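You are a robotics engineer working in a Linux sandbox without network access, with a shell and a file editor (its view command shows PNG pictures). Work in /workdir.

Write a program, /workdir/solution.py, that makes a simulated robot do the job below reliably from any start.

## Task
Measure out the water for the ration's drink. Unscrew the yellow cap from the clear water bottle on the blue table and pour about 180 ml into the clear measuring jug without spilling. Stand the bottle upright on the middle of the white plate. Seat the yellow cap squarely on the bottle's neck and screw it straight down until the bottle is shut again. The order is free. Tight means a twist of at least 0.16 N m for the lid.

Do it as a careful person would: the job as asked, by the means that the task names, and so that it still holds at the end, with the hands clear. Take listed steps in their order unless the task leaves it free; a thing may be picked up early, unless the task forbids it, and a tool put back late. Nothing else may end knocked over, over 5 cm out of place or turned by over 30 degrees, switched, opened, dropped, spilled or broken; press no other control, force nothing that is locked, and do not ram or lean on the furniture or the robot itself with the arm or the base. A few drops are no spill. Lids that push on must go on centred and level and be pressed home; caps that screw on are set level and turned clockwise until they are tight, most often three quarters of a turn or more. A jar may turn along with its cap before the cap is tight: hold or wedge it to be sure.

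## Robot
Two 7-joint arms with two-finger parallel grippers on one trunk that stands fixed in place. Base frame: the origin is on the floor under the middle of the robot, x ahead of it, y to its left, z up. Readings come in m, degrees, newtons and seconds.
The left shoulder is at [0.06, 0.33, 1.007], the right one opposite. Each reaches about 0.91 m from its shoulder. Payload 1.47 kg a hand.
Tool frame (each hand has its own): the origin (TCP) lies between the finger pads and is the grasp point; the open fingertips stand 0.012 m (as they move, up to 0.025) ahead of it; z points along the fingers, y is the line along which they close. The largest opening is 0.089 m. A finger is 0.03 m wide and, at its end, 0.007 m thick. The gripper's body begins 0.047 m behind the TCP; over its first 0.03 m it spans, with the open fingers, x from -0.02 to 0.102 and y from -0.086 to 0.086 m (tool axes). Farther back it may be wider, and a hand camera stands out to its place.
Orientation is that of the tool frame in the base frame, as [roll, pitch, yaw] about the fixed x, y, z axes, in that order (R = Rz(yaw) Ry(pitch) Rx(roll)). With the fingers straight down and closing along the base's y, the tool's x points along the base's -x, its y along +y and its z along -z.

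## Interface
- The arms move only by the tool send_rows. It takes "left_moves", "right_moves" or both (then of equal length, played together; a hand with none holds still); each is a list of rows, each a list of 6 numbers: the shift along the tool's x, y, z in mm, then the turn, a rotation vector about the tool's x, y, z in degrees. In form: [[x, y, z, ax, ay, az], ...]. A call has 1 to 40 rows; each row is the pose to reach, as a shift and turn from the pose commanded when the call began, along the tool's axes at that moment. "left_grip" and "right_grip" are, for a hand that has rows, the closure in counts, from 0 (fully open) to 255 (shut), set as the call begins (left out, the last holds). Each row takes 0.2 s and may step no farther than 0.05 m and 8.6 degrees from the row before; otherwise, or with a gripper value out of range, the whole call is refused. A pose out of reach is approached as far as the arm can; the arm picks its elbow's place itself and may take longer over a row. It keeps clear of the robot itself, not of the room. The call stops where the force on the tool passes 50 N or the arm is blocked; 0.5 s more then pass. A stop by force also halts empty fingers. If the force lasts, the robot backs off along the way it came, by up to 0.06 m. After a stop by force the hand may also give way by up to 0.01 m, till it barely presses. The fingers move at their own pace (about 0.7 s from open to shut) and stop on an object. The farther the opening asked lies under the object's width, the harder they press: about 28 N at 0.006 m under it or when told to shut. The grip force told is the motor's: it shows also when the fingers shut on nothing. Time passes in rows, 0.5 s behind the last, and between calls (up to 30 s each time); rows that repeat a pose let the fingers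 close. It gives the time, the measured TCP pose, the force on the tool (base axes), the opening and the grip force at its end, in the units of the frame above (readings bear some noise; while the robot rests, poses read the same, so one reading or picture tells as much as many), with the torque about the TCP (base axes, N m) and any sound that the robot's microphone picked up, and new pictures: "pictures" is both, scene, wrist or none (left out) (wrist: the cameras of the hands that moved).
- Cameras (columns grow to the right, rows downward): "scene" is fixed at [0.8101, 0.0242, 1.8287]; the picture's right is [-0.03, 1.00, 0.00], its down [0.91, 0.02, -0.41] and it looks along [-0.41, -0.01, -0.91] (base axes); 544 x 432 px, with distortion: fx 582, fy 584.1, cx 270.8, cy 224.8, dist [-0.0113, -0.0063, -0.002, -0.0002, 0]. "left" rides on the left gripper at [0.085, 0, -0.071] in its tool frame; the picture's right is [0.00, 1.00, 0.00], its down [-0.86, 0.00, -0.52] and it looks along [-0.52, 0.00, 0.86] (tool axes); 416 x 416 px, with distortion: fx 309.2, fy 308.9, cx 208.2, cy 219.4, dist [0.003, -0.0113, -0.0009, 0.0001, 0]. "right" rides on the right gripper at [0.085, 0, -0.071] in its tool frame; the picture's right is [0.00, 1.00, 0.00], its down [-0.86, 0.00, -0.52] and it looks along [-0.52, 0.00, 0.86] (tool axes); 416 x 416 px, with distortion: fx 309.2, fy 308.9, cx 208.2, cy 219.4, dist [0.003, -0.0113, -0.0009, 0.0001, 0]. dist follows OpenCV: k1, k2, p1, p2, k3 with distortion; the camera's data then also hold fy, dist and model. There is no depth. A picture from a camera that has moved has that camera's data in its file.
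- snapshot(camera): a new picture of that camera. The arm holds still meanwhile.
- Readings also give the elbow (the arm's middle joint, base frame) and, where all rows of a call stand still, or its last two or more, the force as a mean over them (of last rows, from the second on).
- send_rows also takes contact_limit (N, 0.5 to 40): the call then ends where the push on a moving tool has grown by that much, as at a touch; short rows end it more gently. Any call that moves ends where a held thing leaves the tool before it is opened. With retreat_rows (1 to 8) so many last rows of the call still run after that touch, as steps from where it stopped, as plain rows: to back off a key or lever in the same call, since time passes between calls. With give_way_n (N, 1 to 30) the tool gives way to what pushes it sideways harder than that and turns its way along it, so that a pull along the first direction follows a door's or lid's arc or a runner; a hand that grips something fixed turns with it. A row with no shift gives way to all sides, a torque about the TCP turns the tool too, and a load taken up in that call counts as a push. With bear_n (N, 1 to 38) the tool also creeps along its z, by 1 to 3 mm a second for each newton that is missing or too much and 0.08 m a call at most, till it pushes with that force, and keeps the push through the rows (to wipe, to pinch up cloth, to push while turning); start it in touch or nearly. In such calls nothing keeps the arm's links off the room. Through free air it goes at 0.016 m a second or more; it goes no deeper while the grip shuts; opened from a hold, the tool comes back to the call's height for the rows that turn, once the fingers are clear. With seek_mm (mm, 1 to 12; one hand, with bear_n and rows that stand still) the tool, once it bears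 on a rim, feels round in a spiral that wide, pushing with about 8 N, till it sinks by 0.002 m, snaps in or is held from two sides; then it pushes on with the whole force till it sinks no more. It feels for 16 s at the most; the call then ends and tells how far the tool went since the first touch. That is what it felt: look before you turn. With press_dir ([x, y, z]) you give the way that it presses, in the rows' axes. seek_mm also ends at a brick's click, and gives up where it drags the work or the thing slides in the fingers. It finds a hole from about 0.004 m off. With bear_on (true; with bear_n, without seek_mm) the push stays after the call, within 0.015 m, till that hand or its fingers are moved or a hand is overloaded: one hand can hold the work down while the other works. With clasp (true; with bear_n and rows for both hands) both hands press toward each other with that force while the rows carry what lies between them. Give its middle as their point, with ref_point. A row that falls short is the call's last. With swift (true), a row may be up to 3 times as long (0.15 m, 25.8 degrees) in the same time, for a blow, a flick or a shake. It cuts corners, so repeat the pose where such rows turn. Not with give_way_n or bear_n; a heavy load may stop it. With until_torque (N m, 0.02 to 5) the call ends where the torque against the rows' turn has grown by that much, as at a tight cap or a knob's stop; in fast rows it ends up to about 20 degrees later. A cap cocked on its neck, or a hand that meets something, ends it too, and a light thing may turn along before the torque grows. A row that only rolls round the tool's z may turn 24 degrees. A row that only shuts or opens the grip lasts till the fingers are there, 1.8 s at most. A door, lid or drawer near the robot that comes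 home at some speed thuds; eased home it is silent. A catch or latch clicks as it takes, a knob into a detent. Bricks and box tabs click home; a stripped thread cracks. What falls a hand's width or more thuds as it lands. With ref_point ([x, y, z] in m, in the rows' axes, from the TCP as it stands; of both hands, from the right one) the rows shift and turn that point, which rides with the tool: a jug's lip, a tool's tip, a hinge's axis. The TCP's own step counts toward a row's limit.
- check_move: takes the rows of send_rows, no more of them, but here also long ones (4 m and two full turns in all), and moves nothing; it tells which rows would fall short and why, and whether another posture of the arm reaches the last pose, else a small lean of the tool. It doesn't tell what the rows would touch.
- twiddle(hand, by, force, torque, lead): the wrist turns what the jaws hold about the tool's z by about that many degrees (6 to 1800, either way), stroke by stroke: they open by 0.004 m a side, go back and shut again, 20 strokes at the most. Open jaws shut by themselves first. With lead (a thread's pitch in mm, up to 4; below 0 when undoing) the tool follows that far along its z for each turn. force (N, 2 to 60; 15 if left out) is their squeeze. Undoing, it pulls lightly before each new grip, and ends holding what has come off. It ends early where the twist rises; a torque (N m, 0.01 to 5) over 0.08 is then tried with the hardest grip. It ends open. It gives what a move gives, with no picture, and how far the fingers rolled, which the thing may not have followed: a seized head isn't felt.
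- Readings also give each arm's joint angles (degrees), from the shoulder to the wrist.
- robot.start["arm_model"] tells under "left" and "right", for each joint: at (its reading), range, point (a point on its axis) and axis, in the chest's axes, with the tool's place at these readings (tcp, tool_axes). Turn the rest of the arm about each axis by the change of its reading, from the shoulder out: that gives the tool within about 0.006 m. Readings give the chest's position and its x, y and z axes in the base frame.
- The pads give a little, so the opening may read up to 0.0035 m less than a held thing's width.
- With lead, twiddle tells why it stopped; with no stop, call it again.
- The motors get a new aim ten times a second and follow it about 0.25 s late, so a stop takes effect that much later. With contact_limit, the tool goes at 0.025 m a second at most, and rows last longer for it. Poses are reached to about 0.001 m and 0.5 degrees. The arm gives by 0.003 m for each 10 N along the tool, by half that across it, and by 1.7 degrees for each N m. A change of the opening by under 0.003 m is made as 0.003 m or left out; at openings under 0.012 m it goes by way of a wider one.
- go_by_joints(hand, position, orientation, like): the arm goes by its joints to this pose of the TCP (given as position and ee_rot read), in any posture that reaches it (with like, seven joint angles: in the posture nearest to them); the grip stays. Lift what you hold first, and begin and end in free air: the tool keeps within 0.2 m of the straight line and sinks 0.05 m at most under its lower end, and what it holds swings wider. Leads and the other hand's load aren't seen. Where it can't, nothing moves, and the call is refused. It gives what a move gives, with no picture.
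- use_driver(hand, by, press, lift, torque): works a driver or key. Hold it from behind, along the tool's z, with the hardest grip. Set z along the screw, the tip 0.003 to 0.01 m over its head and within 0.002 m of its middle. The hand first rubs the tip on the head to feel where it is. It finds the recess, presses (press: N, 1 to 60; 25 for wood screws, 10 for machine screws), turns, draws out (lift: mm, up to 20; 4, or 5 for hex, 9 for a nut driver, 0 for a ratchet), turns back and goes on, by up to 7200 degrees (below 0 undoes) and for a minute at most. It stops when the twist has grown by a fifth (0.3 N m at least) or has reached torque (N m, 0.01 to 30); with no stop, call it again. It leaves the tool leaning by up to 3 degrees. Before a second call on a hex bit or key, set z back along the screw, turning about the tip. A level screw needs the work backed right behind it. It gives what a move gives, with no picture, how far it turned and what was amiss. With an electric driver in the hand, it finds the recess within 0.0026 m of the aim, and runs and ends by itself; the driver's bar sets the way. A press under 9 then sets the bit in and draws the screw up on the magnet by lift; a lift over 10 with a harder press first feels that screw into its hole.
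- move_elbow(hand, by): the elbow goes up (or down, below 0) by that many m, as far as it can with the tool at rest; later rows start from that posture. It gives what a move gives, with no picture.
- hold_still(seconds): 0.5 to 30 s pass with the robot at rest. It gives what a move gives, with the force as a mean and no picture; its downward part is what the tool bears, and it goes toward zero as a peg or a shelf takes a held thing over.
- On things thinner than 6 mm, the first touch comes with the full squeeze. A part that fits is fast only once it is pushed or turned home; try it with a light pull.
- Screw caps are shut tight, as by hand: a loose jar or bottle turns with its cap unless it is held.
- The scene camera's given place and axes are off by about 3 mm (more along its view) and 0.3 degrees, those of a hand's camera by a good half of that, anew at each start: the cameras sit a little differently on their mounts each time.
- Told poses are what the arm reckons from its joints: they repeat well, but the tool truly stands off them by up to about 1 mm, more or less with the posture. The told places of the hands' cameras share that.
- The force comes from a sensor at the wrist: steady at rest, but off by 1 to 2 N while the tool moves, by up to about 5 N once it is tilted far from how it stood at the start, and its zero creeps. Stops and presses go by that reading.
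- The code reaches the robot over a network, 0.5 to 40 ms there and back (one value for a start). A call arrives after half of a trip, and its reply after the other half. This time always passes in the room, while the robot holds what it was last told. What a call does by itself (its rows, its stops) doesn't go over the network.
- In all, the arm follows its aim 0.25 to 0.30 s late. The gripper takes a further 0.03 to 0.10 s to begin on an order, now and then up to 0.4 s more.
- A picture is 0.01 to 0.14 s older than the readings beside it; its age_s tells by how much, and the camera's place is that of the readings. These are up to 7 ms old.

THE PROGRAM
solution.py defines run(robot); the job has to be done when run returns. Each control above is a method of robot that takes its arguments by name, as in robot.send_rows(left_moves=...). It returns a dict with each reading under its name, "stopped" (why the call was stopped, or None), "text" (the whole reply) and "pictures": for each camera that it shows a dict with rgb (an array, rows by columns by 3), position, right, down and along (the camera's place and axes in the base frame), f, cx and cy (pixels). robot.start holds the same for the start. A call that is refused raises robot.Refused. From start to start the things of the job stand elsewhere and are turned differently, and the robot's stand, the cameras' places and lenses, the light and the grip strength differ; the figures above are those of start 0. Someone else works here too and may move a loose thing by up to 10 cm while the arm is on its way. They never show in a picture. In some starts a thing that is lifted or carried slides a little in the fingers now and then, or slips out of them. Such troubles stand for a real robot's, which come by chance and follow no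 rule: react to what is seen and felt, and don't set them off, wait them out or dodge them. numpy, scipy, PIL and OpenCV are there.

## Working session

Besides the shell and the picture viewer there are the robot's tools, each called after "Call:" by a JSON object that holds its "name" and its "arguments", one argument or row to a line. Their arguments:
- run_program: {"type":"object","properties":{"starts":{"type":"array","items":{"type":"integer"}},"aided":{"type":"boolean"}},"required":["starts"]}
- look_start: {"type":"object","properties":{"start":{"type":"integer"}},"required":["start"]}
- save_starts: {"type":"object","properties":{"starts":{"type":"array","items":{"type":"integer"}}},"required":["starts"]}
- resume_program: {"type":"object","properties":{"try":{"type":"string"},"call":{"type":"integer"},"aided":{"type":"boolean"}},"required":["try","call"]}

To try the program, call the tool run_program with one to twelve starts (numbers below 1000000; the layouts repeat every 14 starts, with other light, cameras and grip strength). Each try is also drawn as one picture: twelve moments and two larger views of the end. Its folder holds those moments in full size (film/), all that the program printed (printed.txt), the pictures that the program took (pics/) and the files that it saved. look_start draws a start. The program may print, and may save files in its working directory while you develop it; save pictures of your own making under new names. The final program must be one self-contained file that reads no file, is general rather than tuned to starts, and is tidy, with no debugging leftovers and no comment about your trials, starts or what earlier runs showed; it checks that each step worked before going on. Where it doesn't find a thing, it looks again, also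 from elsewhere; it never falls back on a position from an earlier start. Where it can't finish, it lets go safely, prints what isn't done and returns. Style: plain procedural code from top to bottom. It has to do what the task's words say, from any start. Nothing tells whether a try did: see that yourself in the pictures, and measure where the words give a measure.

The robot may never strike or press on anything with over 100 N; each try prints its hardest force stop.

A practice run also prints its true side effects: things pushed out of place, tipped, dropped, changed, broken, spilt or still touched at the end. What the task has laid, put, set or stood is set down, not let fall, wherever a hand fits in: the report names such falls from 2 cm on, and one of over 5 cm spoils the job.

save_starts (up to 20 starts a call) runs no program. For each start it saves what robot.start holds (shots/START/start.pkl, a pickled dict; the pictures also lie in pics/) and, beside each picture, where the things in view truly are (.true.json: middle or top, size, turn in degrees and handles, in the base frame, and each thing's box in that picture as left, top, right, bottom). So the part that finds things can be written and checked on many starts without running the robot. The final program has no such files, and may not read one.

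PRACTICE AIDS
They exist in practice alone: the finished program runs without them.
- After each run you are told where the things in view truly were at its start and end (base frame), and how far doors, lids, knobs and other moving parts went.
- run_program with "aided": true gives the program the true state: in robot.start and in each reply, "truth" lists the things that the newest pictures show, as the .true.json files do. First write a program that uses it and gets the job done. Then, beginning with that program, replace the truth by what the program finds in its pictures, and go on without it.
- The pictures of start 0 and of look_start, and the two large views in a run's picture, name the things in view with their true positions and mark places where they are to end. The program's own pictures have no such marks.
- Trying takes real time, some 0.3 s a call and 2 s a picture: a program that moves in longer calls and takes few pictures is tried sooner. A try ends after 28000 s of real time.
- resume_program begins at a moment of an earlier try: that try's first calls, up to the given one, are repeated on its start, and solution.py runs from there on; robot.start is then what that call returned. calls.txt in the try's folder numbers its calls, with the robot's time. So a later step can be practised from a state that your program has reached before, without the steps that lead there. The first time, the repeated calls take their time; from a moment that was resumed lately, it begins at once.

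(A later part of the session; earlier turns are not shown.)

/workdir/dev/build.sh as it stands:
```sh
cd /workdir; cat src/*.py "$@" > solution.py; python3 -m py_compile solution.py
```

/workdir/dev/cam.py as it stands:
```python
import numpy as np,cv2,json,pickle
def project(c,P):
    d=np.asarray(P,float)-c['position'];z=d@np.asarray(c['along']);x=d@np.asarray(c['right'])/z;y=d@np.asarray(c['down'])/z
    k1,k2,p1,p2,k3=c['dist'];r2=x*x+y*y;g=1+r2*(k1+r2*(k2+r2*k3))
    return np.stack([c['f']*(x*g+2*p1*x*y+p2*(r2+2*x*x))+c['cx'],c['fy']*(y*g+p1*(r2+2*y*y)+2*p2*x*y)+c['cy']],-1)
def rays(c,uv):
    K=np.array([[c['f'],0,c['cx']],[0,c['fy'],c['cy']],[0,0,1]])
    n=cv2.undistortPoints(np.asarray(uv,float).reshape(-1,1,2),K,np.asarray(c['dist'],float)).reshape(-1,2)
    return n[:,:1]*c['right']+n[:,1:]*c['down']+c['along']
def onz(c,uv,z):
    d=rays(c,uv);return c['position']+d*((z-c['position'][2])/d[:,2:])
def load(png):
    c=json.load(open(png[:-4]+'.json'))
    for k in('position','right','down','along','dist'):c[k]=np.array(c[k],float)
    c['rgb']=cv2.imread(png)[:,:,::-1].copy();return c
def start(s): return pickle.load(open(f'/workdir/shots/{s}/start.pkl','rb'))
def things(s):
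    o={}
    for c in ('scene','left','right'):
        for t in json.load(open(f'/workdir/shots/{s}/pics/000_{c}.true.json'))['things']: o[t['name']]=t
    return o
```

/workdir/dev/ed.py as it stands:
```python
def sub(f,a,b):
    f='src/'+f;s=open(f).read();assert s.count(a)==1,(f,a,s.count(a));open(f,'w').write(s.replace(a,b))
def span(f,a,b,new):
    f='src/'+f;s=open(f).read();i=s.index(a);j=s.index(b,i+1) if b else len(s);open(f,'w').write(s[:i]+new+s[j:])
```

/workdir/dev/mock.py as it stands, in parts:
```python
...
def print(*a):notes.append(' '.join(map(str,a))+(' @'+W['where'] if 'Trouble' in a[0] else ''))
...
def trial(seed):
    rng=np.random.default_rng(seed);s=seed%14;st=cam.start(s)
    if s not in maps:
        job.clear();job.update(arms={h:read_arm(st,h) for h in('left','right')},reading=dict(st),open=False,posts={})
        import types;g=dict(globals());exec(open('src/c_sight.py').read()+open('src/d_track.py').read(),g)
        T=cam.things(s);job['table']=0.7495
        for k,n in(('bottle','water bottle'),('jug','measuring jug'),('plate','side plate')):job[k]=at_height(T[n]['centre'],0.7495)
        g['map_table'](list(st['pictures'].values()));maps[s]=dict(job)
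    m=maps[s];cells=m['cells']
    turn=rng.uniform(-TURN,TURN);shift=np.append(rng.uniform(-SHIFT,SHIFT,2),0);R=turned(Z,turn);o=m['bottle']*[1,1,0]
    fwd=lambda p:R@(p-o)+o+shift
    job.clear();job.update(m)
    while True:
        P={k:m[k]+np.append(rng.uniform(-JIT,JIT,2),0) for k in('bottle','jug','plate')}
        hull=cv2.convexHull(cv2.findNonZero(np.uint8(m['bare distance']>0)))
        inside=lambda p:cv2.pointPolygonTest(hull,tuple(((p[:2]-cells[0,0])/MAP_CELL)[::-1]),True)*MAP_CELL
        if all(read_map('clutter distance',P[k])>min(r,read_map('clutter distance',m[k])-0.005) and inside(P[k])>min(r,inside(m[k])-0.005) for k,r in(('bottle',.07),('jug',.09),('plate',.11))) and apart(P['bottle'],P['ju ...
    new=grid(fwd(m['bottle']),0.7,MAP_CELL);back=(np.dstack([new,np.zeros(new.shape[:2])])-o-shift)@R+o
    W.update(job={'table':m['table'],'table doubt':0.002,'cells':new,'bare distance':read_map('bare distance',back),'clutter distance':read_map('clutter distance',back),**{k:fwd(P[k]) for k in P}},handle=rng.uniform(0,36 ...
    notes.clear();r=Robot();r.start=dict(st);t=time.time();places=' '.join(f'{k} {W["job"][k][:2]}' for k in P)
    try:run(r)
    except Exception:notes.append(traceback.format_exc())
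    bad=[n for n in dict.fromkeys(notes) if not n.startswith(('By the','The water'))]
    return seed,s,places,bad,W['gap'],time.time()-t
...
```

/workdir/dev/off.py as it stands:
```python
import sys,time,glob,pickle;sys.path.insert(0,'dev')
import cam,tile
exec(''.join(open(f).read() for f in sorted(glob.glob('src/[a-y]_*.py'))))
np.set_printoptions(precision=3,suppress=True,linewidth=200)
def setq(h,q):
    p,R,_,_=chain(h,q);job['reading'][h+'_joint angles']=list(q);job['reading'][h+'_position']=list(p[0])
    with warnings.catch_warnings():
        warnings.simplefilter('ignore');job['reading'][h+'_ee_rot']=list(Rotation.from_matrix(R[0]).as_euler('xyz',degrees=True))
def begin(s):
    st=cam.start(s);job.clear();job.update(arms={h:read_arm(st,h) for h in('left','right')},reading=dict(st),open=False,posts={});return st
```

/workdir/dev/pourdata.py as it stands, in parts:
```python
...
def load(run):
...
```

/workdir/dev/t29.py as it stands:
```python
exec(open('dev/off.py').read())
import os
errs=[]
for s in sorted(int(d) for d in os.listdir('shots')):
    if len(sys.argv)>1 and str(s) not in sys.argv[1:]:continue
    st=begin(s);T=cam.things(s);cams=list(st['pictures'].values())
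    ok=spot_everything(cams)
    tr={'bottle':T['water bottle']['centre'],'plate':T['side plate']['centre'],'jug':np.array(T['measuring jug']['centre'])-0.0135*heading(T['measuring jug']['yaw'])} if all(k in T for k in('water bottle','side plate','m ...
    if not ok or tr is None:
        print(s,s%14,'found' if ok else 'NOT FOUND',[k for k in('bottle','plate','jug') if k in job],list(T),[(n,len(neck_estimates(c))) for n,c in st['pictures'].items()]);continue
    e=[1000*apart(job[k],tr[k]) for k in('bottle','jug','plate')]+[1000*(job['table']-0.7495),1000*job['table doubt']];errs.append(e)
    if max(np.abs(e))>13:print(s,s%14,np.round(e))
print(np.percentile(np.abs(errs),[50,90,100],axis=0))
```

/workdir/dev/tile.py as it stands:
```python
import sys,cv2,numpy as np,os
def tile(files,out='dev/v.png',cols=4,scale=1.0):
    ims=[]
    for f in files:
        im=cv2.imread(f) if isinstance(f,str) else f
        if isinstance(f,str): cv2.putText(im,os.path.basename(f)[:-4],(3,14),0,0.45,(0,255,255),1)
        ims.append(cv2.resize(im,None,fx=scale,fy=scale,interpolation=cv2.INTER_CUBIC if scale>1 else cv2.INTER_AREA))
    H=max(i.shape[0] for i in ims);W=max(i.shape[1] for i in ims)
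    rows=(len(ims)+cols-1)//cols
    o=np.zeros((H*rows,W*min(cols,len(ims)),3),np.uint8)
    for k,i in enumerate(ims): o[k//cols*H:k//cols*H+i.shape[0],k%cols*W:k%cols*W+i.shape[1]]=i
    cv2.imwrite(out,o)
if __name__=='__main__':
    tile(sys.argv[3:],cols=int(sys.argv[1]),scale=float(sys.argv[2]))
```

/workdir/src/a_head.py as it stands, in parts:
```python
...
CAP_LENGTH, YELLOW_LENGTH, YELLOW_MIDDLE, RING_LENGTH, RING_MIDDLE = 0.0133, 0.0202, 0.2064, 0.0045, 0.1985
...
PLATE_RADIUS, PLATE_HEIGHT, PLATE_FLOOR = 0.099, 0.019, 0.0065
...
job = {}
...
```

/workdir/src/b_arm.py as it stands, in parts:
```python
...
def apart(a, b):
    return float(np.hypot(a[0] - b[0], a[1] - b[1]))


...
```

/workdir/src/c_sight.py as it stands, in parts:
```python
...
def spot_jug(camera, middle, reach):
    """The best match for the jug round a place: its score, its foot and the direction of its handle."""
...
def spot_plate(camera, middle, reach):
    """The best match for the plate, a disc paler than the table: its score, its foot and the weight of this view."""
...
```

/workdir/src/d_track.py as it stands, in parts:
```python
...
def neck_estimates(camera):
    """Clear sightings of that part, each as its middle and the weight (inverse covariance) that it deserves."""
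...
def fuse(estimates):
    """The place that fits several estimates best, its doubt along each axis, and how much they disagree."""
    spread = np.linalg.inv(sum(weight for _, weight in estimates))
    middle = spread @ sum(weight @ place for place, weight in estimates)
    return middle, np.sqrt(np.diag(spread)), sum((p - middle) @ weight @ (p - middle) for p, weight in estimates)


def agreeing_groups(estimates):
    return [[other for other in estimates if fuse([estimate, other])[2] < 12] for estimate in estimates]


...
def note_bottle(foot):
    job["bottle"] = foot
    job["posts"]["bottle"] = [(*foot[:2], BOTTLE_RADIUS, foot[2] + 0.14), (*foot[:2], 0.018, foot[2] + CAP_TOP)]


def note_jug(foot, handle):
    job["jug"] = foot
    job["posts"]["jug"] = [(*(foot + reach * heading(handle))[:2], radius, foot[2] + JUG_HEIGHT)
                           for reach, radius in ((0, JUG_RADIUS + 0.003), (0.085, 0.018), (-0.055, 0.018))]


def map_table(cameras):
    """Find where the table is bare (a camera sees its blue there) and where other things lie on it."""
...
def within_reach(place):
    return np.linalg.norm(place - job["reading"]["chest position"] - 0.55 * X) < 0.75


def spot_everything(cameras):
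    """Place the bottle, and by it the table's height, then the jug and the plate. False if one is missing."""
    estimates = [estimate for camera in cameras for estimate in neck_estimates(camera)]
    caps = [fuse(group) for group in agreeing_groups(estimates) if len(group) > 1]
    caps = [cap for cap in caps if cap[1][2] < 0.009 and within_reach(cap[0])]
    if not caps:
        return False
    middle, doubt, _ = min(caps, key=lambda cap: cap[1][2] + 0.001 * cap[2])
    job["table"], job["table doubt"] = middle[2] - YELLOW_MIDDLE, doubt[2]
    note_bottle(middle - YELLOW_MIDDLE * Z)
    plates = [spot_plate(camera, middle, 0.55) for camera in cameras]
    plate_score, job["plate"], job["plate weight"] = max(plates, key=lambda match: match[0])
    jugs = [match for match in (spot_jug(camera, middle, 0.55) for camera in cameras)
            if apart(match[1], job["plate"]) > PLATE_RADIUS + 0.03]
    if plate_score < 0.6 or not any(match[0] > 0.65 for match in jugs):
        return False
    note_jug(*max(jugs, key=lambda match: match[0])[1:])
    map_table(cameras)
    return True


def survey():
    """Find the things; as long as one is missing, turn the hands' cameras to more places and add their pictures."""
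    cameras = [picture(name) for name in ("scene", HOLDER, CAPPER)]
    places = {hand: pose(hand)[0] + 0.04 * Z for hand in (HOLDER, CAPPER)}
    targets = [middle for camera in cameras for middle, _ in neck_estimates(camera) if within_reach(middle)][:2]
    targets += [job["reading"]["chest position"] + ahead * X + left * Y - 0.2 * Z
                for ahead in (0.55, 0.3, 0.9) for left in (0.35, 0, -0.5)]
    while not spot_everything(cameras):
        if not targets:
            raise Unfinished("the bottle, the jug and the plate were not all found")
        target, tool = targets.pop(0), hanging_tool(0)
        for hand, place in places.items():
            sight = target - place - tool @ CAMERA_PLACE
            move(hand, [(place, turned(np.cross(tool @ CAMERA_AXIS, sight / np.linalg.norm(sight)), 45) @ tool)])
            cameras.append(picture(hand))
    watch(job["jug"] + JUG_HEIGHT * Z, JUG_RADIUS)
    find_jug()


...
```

Call:
{"name": "run_program", "arguments": {
  "starts": [211,267,253,258,250,251,275,235,272,278,228,265],
  "aided": true
}}

```text
start 211: the program ran to its end; ended at 41 s after 38 calls; force stops 0; side effects: water bottle is still touched; picture: runs/037_start211/film.png
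truly, at the start (base frame, m): water bottle middle [0.359, -0.219, 0.856], turned -111.0 degrees; measuring jug middle [0.509, -0.004, 0.822], turned 15.0 degrees; side plate middle [0.33, -0.627, 0.76], turned 132.0 degrees; lid middle [0.359, -0.219, 0.96], turned -111.0 degrees; dial middle [0.68, -0.1, 0.798], turned to 0.0 degrees (shut 0.0, open 355.0)
truly, at the end (base frame, m): water bottle middle [0.359, -0.218, 0.856], turned -111.0 degrees; measuring jug middle [0.509, -0.004, 0.822], turned 15.0 degrees; side plate middle [0.33, -0.627, 0.76], turned 132.0 degrees; lid middle [0.359, -0.218, 0.96], turned -111.0 degrees; dial middle [0.68, -0.1, 0.798], turned to 0.0 degrees (shut 0.0, open 355.0); kitchen timer middle [0.68, -0.1, 0.767], turned -90.0 degrees; pouch stand middle [0.71, -0.29, 0.8], turned 90.0 degrees; kitchen scale tare button middle [0.774, -0.12, 0.769], slid to -0.0 (shut 0.0, open 0.002)
truly, parts that move: dial turns from 0 (shut) to 355 (open) degrees: 0 at the start, 0 to 0 on the way, 0 at the end; kitchen scale tare button slides from 0 (shut) to 2 (open) mm: -0 at the start, -0 to -0 on the way, -0 at the end
calls 38
FAILED KeyError('stop') call 38
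calls 38 time 41.0

start 267: the program ran to its end; ended at 36 s after 36 calls; force stops 0; side effects: water bottle is still touched; picture: runs/037_start267/film.png
truly, at the start (base frame, m): water bottle middle [0.359, -0.219, 0.856], turned -111.0 degrees; measuring jug middle [0.509, -0.004, 0.822], turned 15.0 degrees; side plate middle [0.33, -0.627, 0.76], turned 132.0 degrees; lid middle [0.359, -0.219, 0.96], turned -111.0 degrees; dial middle [0.68, -0.1, 0.798], turned to 0.0 degrees (shut 0.0, open 355.0)
truly, at the end (base frame, m): water bottle middle [0.358, -0.218, 0.856], turned -111.0 degrees; measuring jug middle [0.509, -0.004, 0.822], turned 15.0 degrees; side plate middle [0.33, -0.627, 0.76], turned 132.0 degrees; lid middle [0.358, -0.218, 0.96], turned -111.0 degrees; dial middle [0.68, -0.1, 0.798], turned to 0.0 degrees (shut 0.0, open 355.0); kitchen timer middle [0.68, -0.1, 0.767], turned -90.0 degrees; pouch stand middle [0.71, -0.29, 0.8], turned 90.0 degrees; kitchen scale tare button middle [0.774, -0.12, 0.769], slid to -0.0 (shut 0.0, open 0.002)
truly, parts that move: dial turns from 0 (shut) to 355 (open) degrees: 0 at the start, 0 to 0 on the way, 0 at the end; kitchen scale tare button slides from 0 (shut) to 2 (open) mm: -0 at the start, -0 to -0 on the way, -0 at the end
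calls 36
FAILED KeyError('stop') call 36
calls 36 time 36.4

start 253: the program ran to its end; ended at 38 s after 37 calls; force stops 0; side effects: water bottle is still touched; picture: runs/037_start253/film.png
truly, at the start (base frame, m): water bottle middle [0.359, -0.219, 0.856], turned -111.0 degrees; measuring jug middle [0.509, -0.004, 0.822], turned 15.0 degrees; side plate middle [0.33, -0.627, 0.76], turned 132.0 degrees; lid middle [0.359, -0.219, 0.96], turned -111.0 degrees
truly, at the end (base frame, m): water bottle middle [0.359, -0.219, 0.856], turned -112.0 degrees; measuring jug middle [0.509, -0.004, 0.822], turned 15.0 degrees; side plate middle [0.33, -0.627, 0.76], turned 132.0 degrees; dial middle [0.68, -0.1, 0.798], turned to 0.0 degrees (shut 0.0, open 355.0); kitchen timer middle [0.68, -0.1, 0.767], turned -90.0 degrees; pouch stand middle [0.71, -0.29, 0.8], turned 90.0 degrees; kitchen scale tare button middle [0.774, -0.12, 0.769], slid to -0.0 (shut 0.0, open 0.002)
truly, parts that move: dial turns from 0 (shut) to 355 (open) degrees: 0 at the start, 0 to 0 on the way, 0 at the end; kitchen scale tare button slides from 0 (shut) to 2 (open) mm: -0 at the start, -0 to -0 on the way, -0 at the end
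calls 37
FAILED KeyError('stop') call 37
calls 37 time 37.8

start 258: the program ran to its end; ended at 37 s after 37 calls; force stops 0; side effects: water bottle is still touched; picture: runs/037_start258/film.png
truly, at the start (base frame, m): water bottle middle [0.402, -0.421, 0.856], turned 132.0 degrees; measuring jug middle [0.513, -0.041, 0.822], turned -38.0 degrees; side plate middle [0.319, -0.669, 0.76], turned 138.0 degrees; lid middle [0.402, -0.421, 0.96], turned 132.0 degrees
truly, at the end (base frame, m): water bottle middle [0.403, -0.421, 0.856], turned 132.0 degrees; measuring jug middle [0.513, -0.041, 0.822], turned -38.0 degrees; side plate middle [0.319, -0.669, 0.76], turned 138.0 degrees; lid middle [0.403, -0.421, 0.96], turned 132.0 degrees; pouch stand middle [0.71, -0.29, 0.8], turned 90.0 degrees; dial middle [0.68, -0.1, 0.798], turned to 0.0 degrees (shut 0.0, open 355.0); kitchen timer middle [0.68, -0.1, 0.767], turned -90.0 degrees; lace edged table cloth middle [0.785, -0.628, 0.75], its own corners [[0.477, -0.823, 0.751], [1.099, -0.813, 0.751], [1.093, -0.434, 0.751], [0.48, -0.443, 0.751]], 95% lying open
truly, parts that move: dial turns from 0 (shut) to 355 (open) degrees: 0 at the start, 0 to 0 on the way, 0 at the end
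calls 37
FAILED KeyError('stop') call 37
calls 37 time 36.5

start 250: the program ran to its end; ended at 31 s after 32 calls; force stops 0; side effects: water bottle is still touched; picture: runs/037_start250/film.png
truly, at the start (base frame, m): water bottle middle [0.559, 0.013, 0.856], turned 20.0 degrees; measuring jug middle [0.507, 0.247, 0.822], turned 36.0 degrees; side plate middle [0.722, -0.236, 0.76], turned 47.0 degrees; lid middle [0.559, 0.013, 0.96], turned 20.0 degrees
truly, at the end (base frame, m): water bottle middle [0.559, 0.014, 0.856], turned 20.0 degrees; measuring jug middle [0.507, 0.247, 0.822], turned 36.0 degrees; side plate middle [0.722, -0.236, 0.76], turned 47.0 degrees; lid middle [0.559, 0.014, 0.96], turned 20.0 degrees; pouch stand middle [0.778, 0.297, 0.8], turned 135.0 degrees; dial middle [0.622, 0.41, 0.798], turned to 0.0 degrees (shut 0.0, open 355.0); kitchen timer middle [0.622, 0.41, 0.767], turned -45.0 degrees
truly, parts that move: dial turns from 0 (shut) to 355 (open) degrees: 0 at the start, 0 to 0 on the way, 0 at the end
calls 32
FAILED KeyError('stop') call 32
calls 32 time 30.9

start 251: the program ran to its end; ended at 485 s after 141 calls; force stops 0; side effects: none; picture: runs/037_start251/film.png
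truly, at the start (base frame, m): water bottle middle [0.517, -0.12, 0.856], turned -94.0 degrees; measuring jug middle [0.618, 0.09, 0.822], turned 42.0 degrees; side plate middle [0.66, -0.233, 0.76], turned -136.0 degrees; lid middle [0.517, -0.12, 0.96], turned -94.0 degrees
truly, at the end (base frame, m): water bottle middle [0.517, -0.12, 0.856], turned -94.0 degrees; measuring jug middle [0.618, 0.09, 0.822], turned 42.0 degrees; side plate middle [0.66, -0.233, 0.76], turned -136.0 degrees; lid middle [0.517, -0.12, 0.96], turned -94.0 degrees
Trouble: the bottle, the jug and the plate were not all found.
Trouble: the bottle, the jug and the plate were not all found.
Trouble: the bottle, the jug and the plate were not all found.
Not done: finding the things, opening the bottle, pouring the water, screwing the cap on, standing the bottle on the plate.
calls 141 time 484.8

start 275: the program ran to its end; ended at 30 s after 33 calls; force stops 0; side effects: water bottle is still touched; picture: runs/037_start275/film.png
truly, at the start (base frame, m): water bottle middle [0.54, 0.056, 0.856], turned -178.0 degrees; measuring jug middle [0.521, 0.264, 0.822], turned 81.0 degrees; side plate middle [0.641, -0.18, 0.76], turned 45.0 degrees; lid middle [0.54, 0.056, 0.96], turned -178.0 degrees
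truly, at the end (base frame, m): water bottle middle [0.538, 0.057, 0.856], turned -176.0 degrees; measuring jug middle [0.521, 0.264, 0.822], turned 81.0 degrees; side plate middle [0.641, -0.18, 0.76], turned 45.0 degrees; lid middle [0.538, 0.057, 0.96], turned -176.0 degrees; pouch stand middle [0.742, 0.332, 0.8], turned 135.0 degrees; dial middle [0.587, 0.445, 0.798], turned to 0.0 degrees (shut 0.0, open 355.0); kitchen timer middle [0.587, 0.445, 0.767], turned -45.0 degrees
truly, parts that move: dial turns from 0 (shut) to 355 (open) degrees: 0 at the start, 0 to 0 on the way, 0 at the end
calls 33
FAILED KeyError('stop') call 33
calls 33 time 30.4

start 235: the program ran to its end; ended at 27 s after 31 calls; force stops 0; side effects: water bottle is still touched; picture: runs/037_start235/film.png
truly, at the start (base frame, m): water bottle middle [0.518, -0.005, 0.856], turned -7.0 degrees; measuring jug middle [0.391, 0.284, 0.822], turned -134.0 degrees; side plate middle [0.664, -0.213, 0.76], turned -18.0 degrees; lid middle [0.518, -0.005, 0.96], turned -7.0 degrees
truly, at the end (base frame, m): water bottle middle [0.519, -0.005, 0.856], turned -8.0 degrees; measuring jug middle [0.391, 0.284, 0.822], turned -134.0 degrees; side plate middle [0.664, -0.213, 0.76], turned -18.0 degrees; lid middle [0.519, -0.005, 0.96], turned -8.0 degrees; pouch stand middle [0.743, 0.261, 0.8], turned 135.0 degrees; dial middle [0.587, 0.375, 0.798], turned to 0.0 degrees (shut 0.0, open 355.0); kitchen timer middle [0.587, 0.375, 0.767], turned -45.0 degrees
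truly, parts that move: dial turns from 0 (shut) to 355 (open) degrees: 0 at the start, 0 to 0 on the way, 0 at the end
calls 31
FAILED KeyError('stop') call 31
calls 31 time 27.4

start 272: the program ran to its end; ended at 36 s after 37 calls; force stops 0; side effects: water bottle is still touched; picture: runs/037_start272/film.png
truly, at the start (base frame, m): water bottle middle [0.402, -0.421, 0.856], turned 132.0 degrees; measuring jug middle [0.513, -0.041, 0.822], turned -38.0 degrees; side plate middle [0.319, -0.669, 0.76], turned 138.0 degrees; lid middle [0.402, -0.421, 0.96], turned 132.0 degrees; dial middle [0.68, -0.1, 0.798], turned to 0.0 degrees (shut 0.0, open 355.0); kitchen timer middle [0.68, -0.1, 0.767], turned -90.0 degrees
truly, at the end (base frame, m): water bottle middle [0.402, -0.42, 0.856], turned 132.0 degrees; measuring jug middle [0.513, -0.041, 0.822], turned -38.0 degrees; side plate middle [0.319, -0.669, 0.76], turned 138.0 degrees; lid middle [0.402, -0.42, 0.96], turned 132.0 degrees; pouch stand middle [0.71, -0.29, 0.8], turned 90.0 degrees; dial middle [0.68, -0.1, 0.798], turned to 0.0 degrees (shut 0.0, open 355.0); kitchen timer middle [0.68, -0.1, 0.767], turned -90.0 degrees; lace edged table cloth middle [0.785, -0.628, 0.75], its own corners [[0.477, -0.823, 0.751], [1.099, -0.813, 0.751], [1.093, -0.434, 0.751], [0.48, -0.443, 0.751]], 95% lying open
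truly, parts that move: dial turns from 0 (shut) to 355 (open) degrees: 0 at the start, 0 to 0 on the way, 0 at the end
calls 37
FAILED KeyError('stop') call 37
calls 37 time 36.5

start 278: the program ran to its end; ended at 28 s after 30 calls; force stops 0; side effects: water bottle is still touched; picture: runs/037_start278/film.png
truly, at the start (base frame, m): water bottle middle [0.559, 0.013, 0.856], turned 20.0 degrees; measuring jug middle [0.507, 0.247, 0.822], turned 36.0 degrees; side plate middle [0.722, -0.235, 0.76], turned 47.0 degrees; lid middle [0.559, 0.013, 0.96], turned 20.0 degrees
truly, at the end (base frame, m): water bottle middle [0.558, 0.014, 0.856], turned 20.0 degrees; measuring jug middle [0.507, 0.247, 0.822], turned 36.0 degrees; side plate middle [0.722, -0.235, 0.76], turned 47.0 degrees; lid middle [0.558, 0.014, 0.96], turned 20.0 degrees; pouch stand middle [0.778, 0.297, 0.8], turned 135.0 degrees; dial middle [0.622, 0.41, 0.798], turned to 0.0 degrees (shut 0.0, open 355.0); kitchen timer middle [0.622, 0.41, 0.767], turned -45.0 degrees
truly, parts that move: dial turns from 0 (shut) to 355 (open) degrees: 0 at the start, 0 to 0 on the way, 0 at the end
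calls 30
FAILED KeyError('stop') call 30
calls 30 time 28.0

start 228: the program ran to its end; ended at 30 s after 32 calls; force stops 0; side effects: water bottle is still touched; picture: runs/037_start228/film.png
truly, at the start (base frame, m): water bottle middle [0.59, 0.045, 0.856], turned -149.0 degrees; measuring jug middle [0.434, 0.315, 0.822], turned -11.0 degrees; side plate middle [0.735, -0.231, 0.76], turned -131.0 degrees; lid middle [0.59, 0.045, 0.96], turned -149.0 degrees; dial middle [0.587, 0.375, 0.798], turned to 0.0 degrees (shut 0.0, open 355.0)
truly, at the end (base frame, m): water bottle middle [0.589, 0.046, 0.856], turned -149.0 degrees; measuring jug middle [0.434, 0.315, 0.822], turned -11.0 degrees; side plate middle [0.735, -0.231, 0.76], turned -131.0 degrees; lid middle [0.589, 0.046, 0.96], turned -149.0 degrees; pouch stand middle [0.743, 0.261, 0.8], turned 135.0 degrees; dial middle [0.587, 0.375, 0.798], turned to 0.0 degrees (shut 0.0, open 355.0); kitchen timer middle [0.587, 0.375, 0.767], turned -45.0 degrees; kitchen scale tare button middle [0.668, 0.427, 0.769], slid to -0.0 (shut 0.0, open 0.002)
truly, parts that move: dial turns from 0 (shut) to 355 (open) degrees: 0 at the start, 0 to 0 on the way, 0 at the end; kitchen scale tare button slides from 0 (shut) to 2 (open) mm: -0 at the start, -0 to -0 on the way, -0 at the end
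calls 32
FAILED KeyError('stop') call 32
calls 32 time 30.4

start 265: the program ran to its end; ended at 34 s after 32 calls; force stops 0; side effects: water bottle is still touched; picture: runs/037_start265/film.png
truly, at the start (base frame, m): water bottle middle [0.517, -0.12, 0.856], turned -94.0 degrees; measuring jug middle [0.618, 0.09, 0.822], turned 42.0 degrees; side plate middle [0.66, -0.233, 0.76], turned -136.0 degrees; lid middle [0.517, -0.12, 0.96], turned -94.0 degrees
truly, at the end (base frame, m): water bottle middle [0.516, -0.119, 0.856], turned -93.0 degrees; measuring jug middle [0.618, 0.09, 0.822], turned 42.0 degrees; side plate middle [0.66, -0.233, 0.76], turned -136.0 degrees; lid middle [0.516, -0.119, 0.96], turned -93.0 degrees; pouch stand middle [0.743, 0.261, 0.8], turned 135.0 degrees
calls 32
FAILED KeyError('stop') call 32
calls 32 time 34.2
```

```bash
cd /workdir && grep -h "^survey" runs/037_*/log.txt | cut -c1-120; cat > /tmp/s.py <<'EOF'
exec(open('dev/off.py').read())
begin(251);fs=sorted(glob.glob('runs/037_start251/pics/*.png'))[3:18];cams=[cam.load(f) for f in fs]
print(spot_everything(cams),{k:job[k] for k in('bottle','plate','table')})
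for f,c in zip(fs,cams):
    print(f[-13:],spot_plate(c,job['bottle'],0.55),spot_jug(c,job['bottle'],0.55),spot_jug(c,np.array([.608,.081,.75]),0.01))
tile.main if 0 else None
EOF
python3 /tmp/s.py; python3 dev/tile.py 5 0.75 $(ls runs/037_start251/pics/*.png | sed -n 4,18p)
```

```text
survey 0 bottle err [-1.5 -2.1  2.2] jug err [-5.   0.9  2.2] plate err [-4.5 -2.1  2.2]
survey 0 bottle err [-1.7 -0.5  0. ] jug err [-2.  -0.1  0. ] plate err [-2.7 -0.5  0. ]
survey 0 bottle err [-1.5 -1.5  2.2] jug err [ 2.2 -0.2  2.2] plate err [-5.5 -3.5  2.2]
survey 0 bottle err [-1.4 -2.2  0.1] jug err [ 0.1 -4.7  0.1] plate err [ 3.6 -1.2  0.1]
survey 0 bottle err [-1.2  0.6  0.8] jug err [-3.1 -0.9  0.8] plate err [13.8 -1.4  0.8]
survey 0 bottle err [1.  1.3 1.1] jug err [1.1 1.5 1.1] plate err [2.  1.3 1.1]
survey 0 bottle err [-0.4  0.8 -1.6] jug err [ 0.1  0.8 -1.6] plate err [-1.4 -0.2 -1.6]
survey 0 bottle err [-2.4 -1.6 -1. ] jug err [-2.9 -1.6 -1. ] plate err [ 2.6 -3.6 -1. ]
survey 0 bottle err [-0.6  1.2  2.3] jug err [-3.5  1.3  2.3] plate err [2.4 3.2 2.3]
survey 0 bottle err [-4.1 -3.3  4. ] jug err [-2.5 -6.   4. ] plate err [-9.1  0.7  4. ]
survey 0 bottle err [-2.2  0.  -0.6] jug err [-0.8  0.5 -0.6] plate err [-3.2  0.  -0.6]
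False {'bottle': array([ 0.52 , -0.12 ,  0.745]), 'plate': array([ 0.66 , -0.226,  0.745]), 'table': np.float64(0.7447874799196024)}
001_scene.png (0.8694068193435669, array([ 0.66 , -0.226,  0.745]), np.float64(0.31758097858227297)) (0.38669994473457336, array([0.963, 0.134, 0.745]), 270) (0.22001489996910095, array([0.61 , 0.088, 0.745]), 40)
002_right.png (0.8081352710723877, array([ 0.666, -0.236,  0.745]), np.float64(1.434477913916126)) (0.4712793827056885, array([ 0.565, -0.234,  0.745]), 250) (0.22371205687522888, array([0.696, 0.063, 0.745]), 160)
/003_left.png (0.6835275888442993, array([ 0.662, -0.23 ,  0.745]), np.float64(1.1134021530406384)) (0.5455071330070496, array([0.61 , 0.084, 0.745]), 40) (0.5442904829978943, array([0.61 , 0.086, 0.745]), 40)
005_right.png (0.8076481819152832, array([ 0.666, -0.236,  0.745]), np.float64(1.3676162126707867)) (0.5457992553710938, array([0.613, 0.083, 0.745]), 40) (0.5410877466201782, array([0.614, 0.084, 0.745]), 50)
/008_left.png (0.7991068363189697, array([ 0.662, -0.232,  0.745]), np.float64(1.0059308344542757)) (0.5657284259796143, array([0.609, 0.081, 0.745]), 40) (0.5606141090393066, array([0.609, 0.081, 0.745]), 40)
011_right.png (0.8094972372055054, array([ 0.664, -0.236,  0.745]), np.float64(1.382051320177048)) (0.584389328956604, array([0.613, 0.083, 0.745]), 40) (0.5836058855056763, array([0.614, 0.084, 0.745]), 50)
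/013_left.png (0.8012322187423706, array([ 0.662, -0.232,  0.745]), np.float64(1.0106331300757045)) (0.5403192043304443, array([0.609, 0.081, 0.745]), 40) (0.5410924553871155, array([0.609, 0.081, 0.745]), 40)
016_right.png (0.4480060338973999, array([0.916, 0.444, 0.745]), np.float64(0.18072644761189297)) (0.5364201068878174, array([0.613, 0.083, 0.745]), 40) (0.5358691811561584, array([0.614, 0.083, 0.745]), 40)
/018_left.png (0.4522796869277954, array([0.876, 0.41 , 0.745]), np.float64(0.5161408294661795)) (0.5242063403129578, array([0.607, 0.087, 0.745]), 40) (0.5287995338439941, array([0.608, 0.087, 0.745]), 40)
021_right.png (0.8133975267410278, array([ 0.664, -0.236,  0.745]), np.float64(1.4209692992439924)) (0.5447545051574707, array([0.613, 0.083, 0.745]), 40) (0.5410696268081665, array([0.614, 0.084, 0.745]), 50)
/023_left.png (0.7085434198379517, array([ 0.66 , -0.23 ,  0.745]), np.float64(1.0848309506429363)) (0.5507084727287292, array([0.609, 0.084, 0.745]), 40) (0.5515071749687195, array([0.609, 0.084, 0.745]), 40)
026_right.png (0.8070335388183594, array([ 0.664, -0.236,  0.745]), np.float64(1.3975613338429798)) (0.4501402974128723, array([ 0.574, -0.229,  0.745]), 240) (0.14683052897453308, array([ 0.551, -0.036,  0.745]), 140)
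/028_left.png (0.8004385232925415, array([ 0.662, -0.234,  0.745]), np.float64(0.9763162345715937)) (0.40554308891296387, array([ 0.783, -0.042,  0.745]), 90) (0.417640745639801, array([0.608, 0.08 , 0.745]), 40)
031_right.png (0.5241705179214478, array([0.916, 0.442, 0.745]), np.float64(0.19270564968013906)) (0.573263943195343, array([0.613, 0.083, 0.745]), 40) (0.5652627944946289, array([0.614, 0.083, 0.745]), 40)
/033_left.png (0.3821191191673279, array([0.85 , 0.43 , 0.745]), np.float64(0.5823734263701121)) (0.5811935067176819, array([0.607, 0.086, 0.745]), 50) (0.5815551280975342, array([0.606, 0.086, 0.745]), 50)
```

View /workdir/dev/v.png

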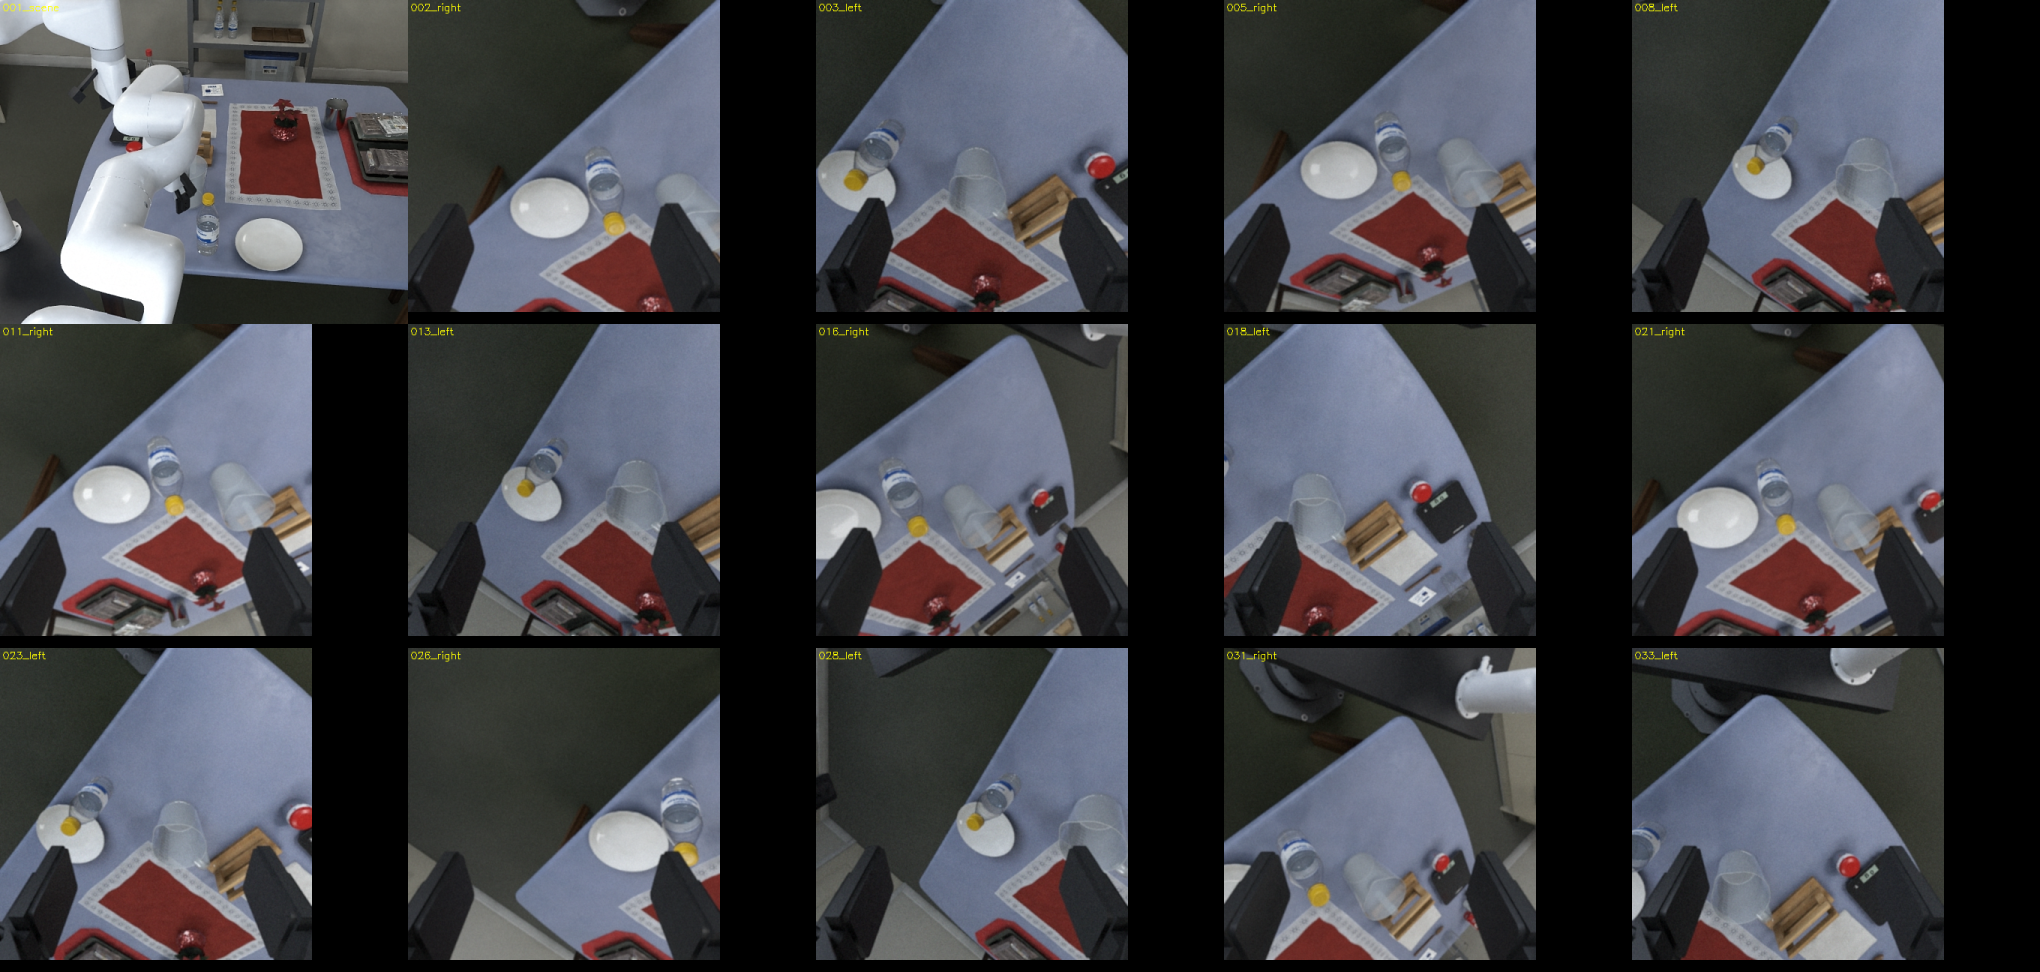

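```bash
cd /workdir && cat > /tmp/e.py <<'EOF'
exec(open('dev/ed.py').read())
span('d_track.py','def spot_everything(cameras):','def survey():','''def spot_everything(cameras):
    """Place the bottle, and by it the table's height, then the plate and the jug. False if one is missing."""
    estimates = [estimate for camera in cameras for estimate in neck_estimates(camera)]
    caps = [fuse(group) for group in agreeing_groups(estimates) if len(group) > 1]
    caps = [cap for cap in caps if cap[1][2] < 0.009 and within_reach(cap[0])]
    if not caps:
        return False
    middle, doubt, _ = min(caps, key=lambda cap: cap[1][2] + 0.001 * cap[2])
    job["table"], job["table doubt"] = middle[2] - YELLOW_MIDDLE, doubt[2]
    note_bottle(middle - YELLOW_MIDDLE * Z)

    plates = sorted((spot_plate(camera, middle, 0.55) for camera in cameras), key=lambda match: -match[0])
    plates = [match for match in plates if match[0] > 0.6 and apart(match[1], plates[0][1]) < 0.04]
    if not plates:
        return False
    _, job["plate"], job["plate weight"] = max(plates, key=lambda match: match[2])

    jugs = [(*spot_jug(camera, middle, 0.55), camera["position"]) for camera in cameras]
    jugs = [(score + 0.3 * max((other[0] for other in jugs if apart(other[1], foot) < 0.015
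                                and apart(other[3], eye) > 0.15), default=0), foot, handle)
            for score, foot, handle, eye in jugs if apart(foot, job["plate"]) > PLATE_RADIUS + 0.03]
    if not any(match[0] > 0.65 for match in jugs):  # a faint match needs a second one, seen from elsewhere
        return False
    note_jug(*max(jugs, key=lambda match: match[0])[1:])
    map_table(cameras)
    return True


''')
sub('d_track.py','''        for hand, place in places.items():
            sight''','''        for hand, place in places.items():
            place = place + 0.4 * ((target - place)[0] - 0.15) * X
            sight''')
sub('d_track.py','''                for ahead in (0.55, 0.3, 0.9) for left in (0.35, 0, -0.5)]''','''                for left in (0.1, -0.45, 0.45) for ahead in (0.8, 0.4)]''')
EOF
python3 /tmp/e.py; sed -i 's/^    ok=spot_everything(cams)/    ok=spot_everything(cams)/' dev/t29.py;  time python3 dev/t29.py | cut -c1-60
```

```text
4 4 NOT FOUND [] ['water bottle', 'measuring jug', 'side pla
6 6 NOT FOUND [] ['water bottle', 'measuring jug', 'side pla
13 13 NOT FOUND ['bottle', 'plate'] ['water bottle', 'measur
15 1 NOT FOUND [] ['water bottle', 'measuring jug', 'side pl
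206 10 [ 9.  5. 14. -8.  7.]
207 11 NOT FOUND [] ['water bottle', 'measuring jug', 'side 
211 1 NOT FOUND [] ['water bottle', 'measuring jug', 'side p
216 6 NOT FOUND [] ['water bottle', 'measuring jug', 'side p
217 7 NOT FOUND [] ['water bottle', 'measuring jug', 'side p
222 12 NOT FOUND [] ['water bottle', 'measuring jug', 'side 
228 4 NOT FOUND [] ['water bottle', 'measuring jug', 'side p
235 11 NOT FOUND [] ['water bottle', 'measuring jug', 'side 
250 12 NOT FOUND [] ['water bottle', 'measuring jug', 'side 
251 13 NOT FOUND ['bottle', 'plate'] ['water bottle', 'measu
253 1 NOT FOUND [] ['water bottle', 'measuring jug', 'side p
258 6 NOT FOUND [] ['water bottle', 'measuring jug', 'side p
261 9 NOT FOUND [] ['water bottle', 'measuring jug', 'side p
265 13 NOT FOUND ['bottle', 'plate'] ['water bottle', 'measu
267 1 NOT FOUND [] ['water bottle', 'measuring jug', 'side p
272 6 NOT FOUND [] ['water bottle', 'measuring jug', 'side p
275 9 NOT FOUND [] ['water bottle', 'measuring jug', 'side p
278 12 NOT FOUND [] ['water bottle', 'measuring jug', 'side 
[[ 2.526  3.048  2.828  1.893  5.676]
 [ 5.085  7.372  6.199  4.996  7.992]
 [ 8.569 12.316 13.565  9.854  8.781]]
real	3m15.449s
user	3m5.916s
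sys	0m12.785s
```

```bash
cd /workdir && sh dev/build.sh && awk 'length>120{print FILENAME":"FNR": "length": "$0}' src/*.py; python3 - <<'EOF'
import ast,re
src=open('/workdir/solution.py').read();t=ast.parse(src)
names=[]
for n in t.body:
    if isinstance(n,ast.FunctionDef):names.append(n.name)
    elif isinstance(n,ast.Assign):names+=[x.id for x in ast.walk(n.targets[0]) if isinstance(x,ast.Name)]
    elif isinstance(n,(ast.Import,ast.ImportFrom)):names+=[(a.asname or a.name) for a in n.names]
print([n for n in names if len(re.findall(r'\b'+n+r'\b',src))<2])
print(sorted(set(re.findall(r'job\[\"([a-z ]+)\"\]',src))))
EOF
python3 -m pyflakes solution.py 2>&1 | head; wc -l solution.py
```

```text
src/b_arm.py:101: 121:     posts = [POLE, other_column] + [post for name, posts in job["posts"].items() if name not in ignore for post in posts]
src/b_arm.py:275: 121:     routes = [[(shoulder + 0.35 * heading(bearing), hanging_tool(yaw))] for bearing in (0, 30) for yaw in (-60, 60, 120)]
src/c_sight.py:44: 123:     real, imaginary, energy = (cv2.GaussianBlur(part(squares).sum(-1), (0, 0), 1.2) for part in (np.real, np.imag, np.abs))
src/d_track.py:212: 122:         found = [(share, middle) for middle, share in sightings(picture(CAPPER), RING_LENGTH, ring[2], tool[:, [1, 2, 0]])
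src/e_steps.py:85: 122:         routes += [side_route(spot, yaw, [(0, GRASP_HEIGHT + CARRY_HEIGHT), (0, GRASP_HEIGHT)] + RETREAT) for yaw in yaws]
src/e_steps.py:207: 122:         if any(share > 0.75 and np.linalg.norm(place - neck) < 0.03 for place, share in sightings(camera, YELLOW_LENGTH)):
src/e_steps.py:322: 122:     weight and at how the bottle leans in the fingers are followed at once; each counts by how well it foretells the fall.
['run']
['aim', 'arms', 'bare distance', 'bottle', 'cells', 'clutter distance', 'full weight', 'jug', 'open', 'plate', 'plate weight', 'poor views', 'posts', 'reading', 'robot', 'shut top', 'table', 'table doubt']
python3.13: No module named pyflakes
1156 solution.py
```

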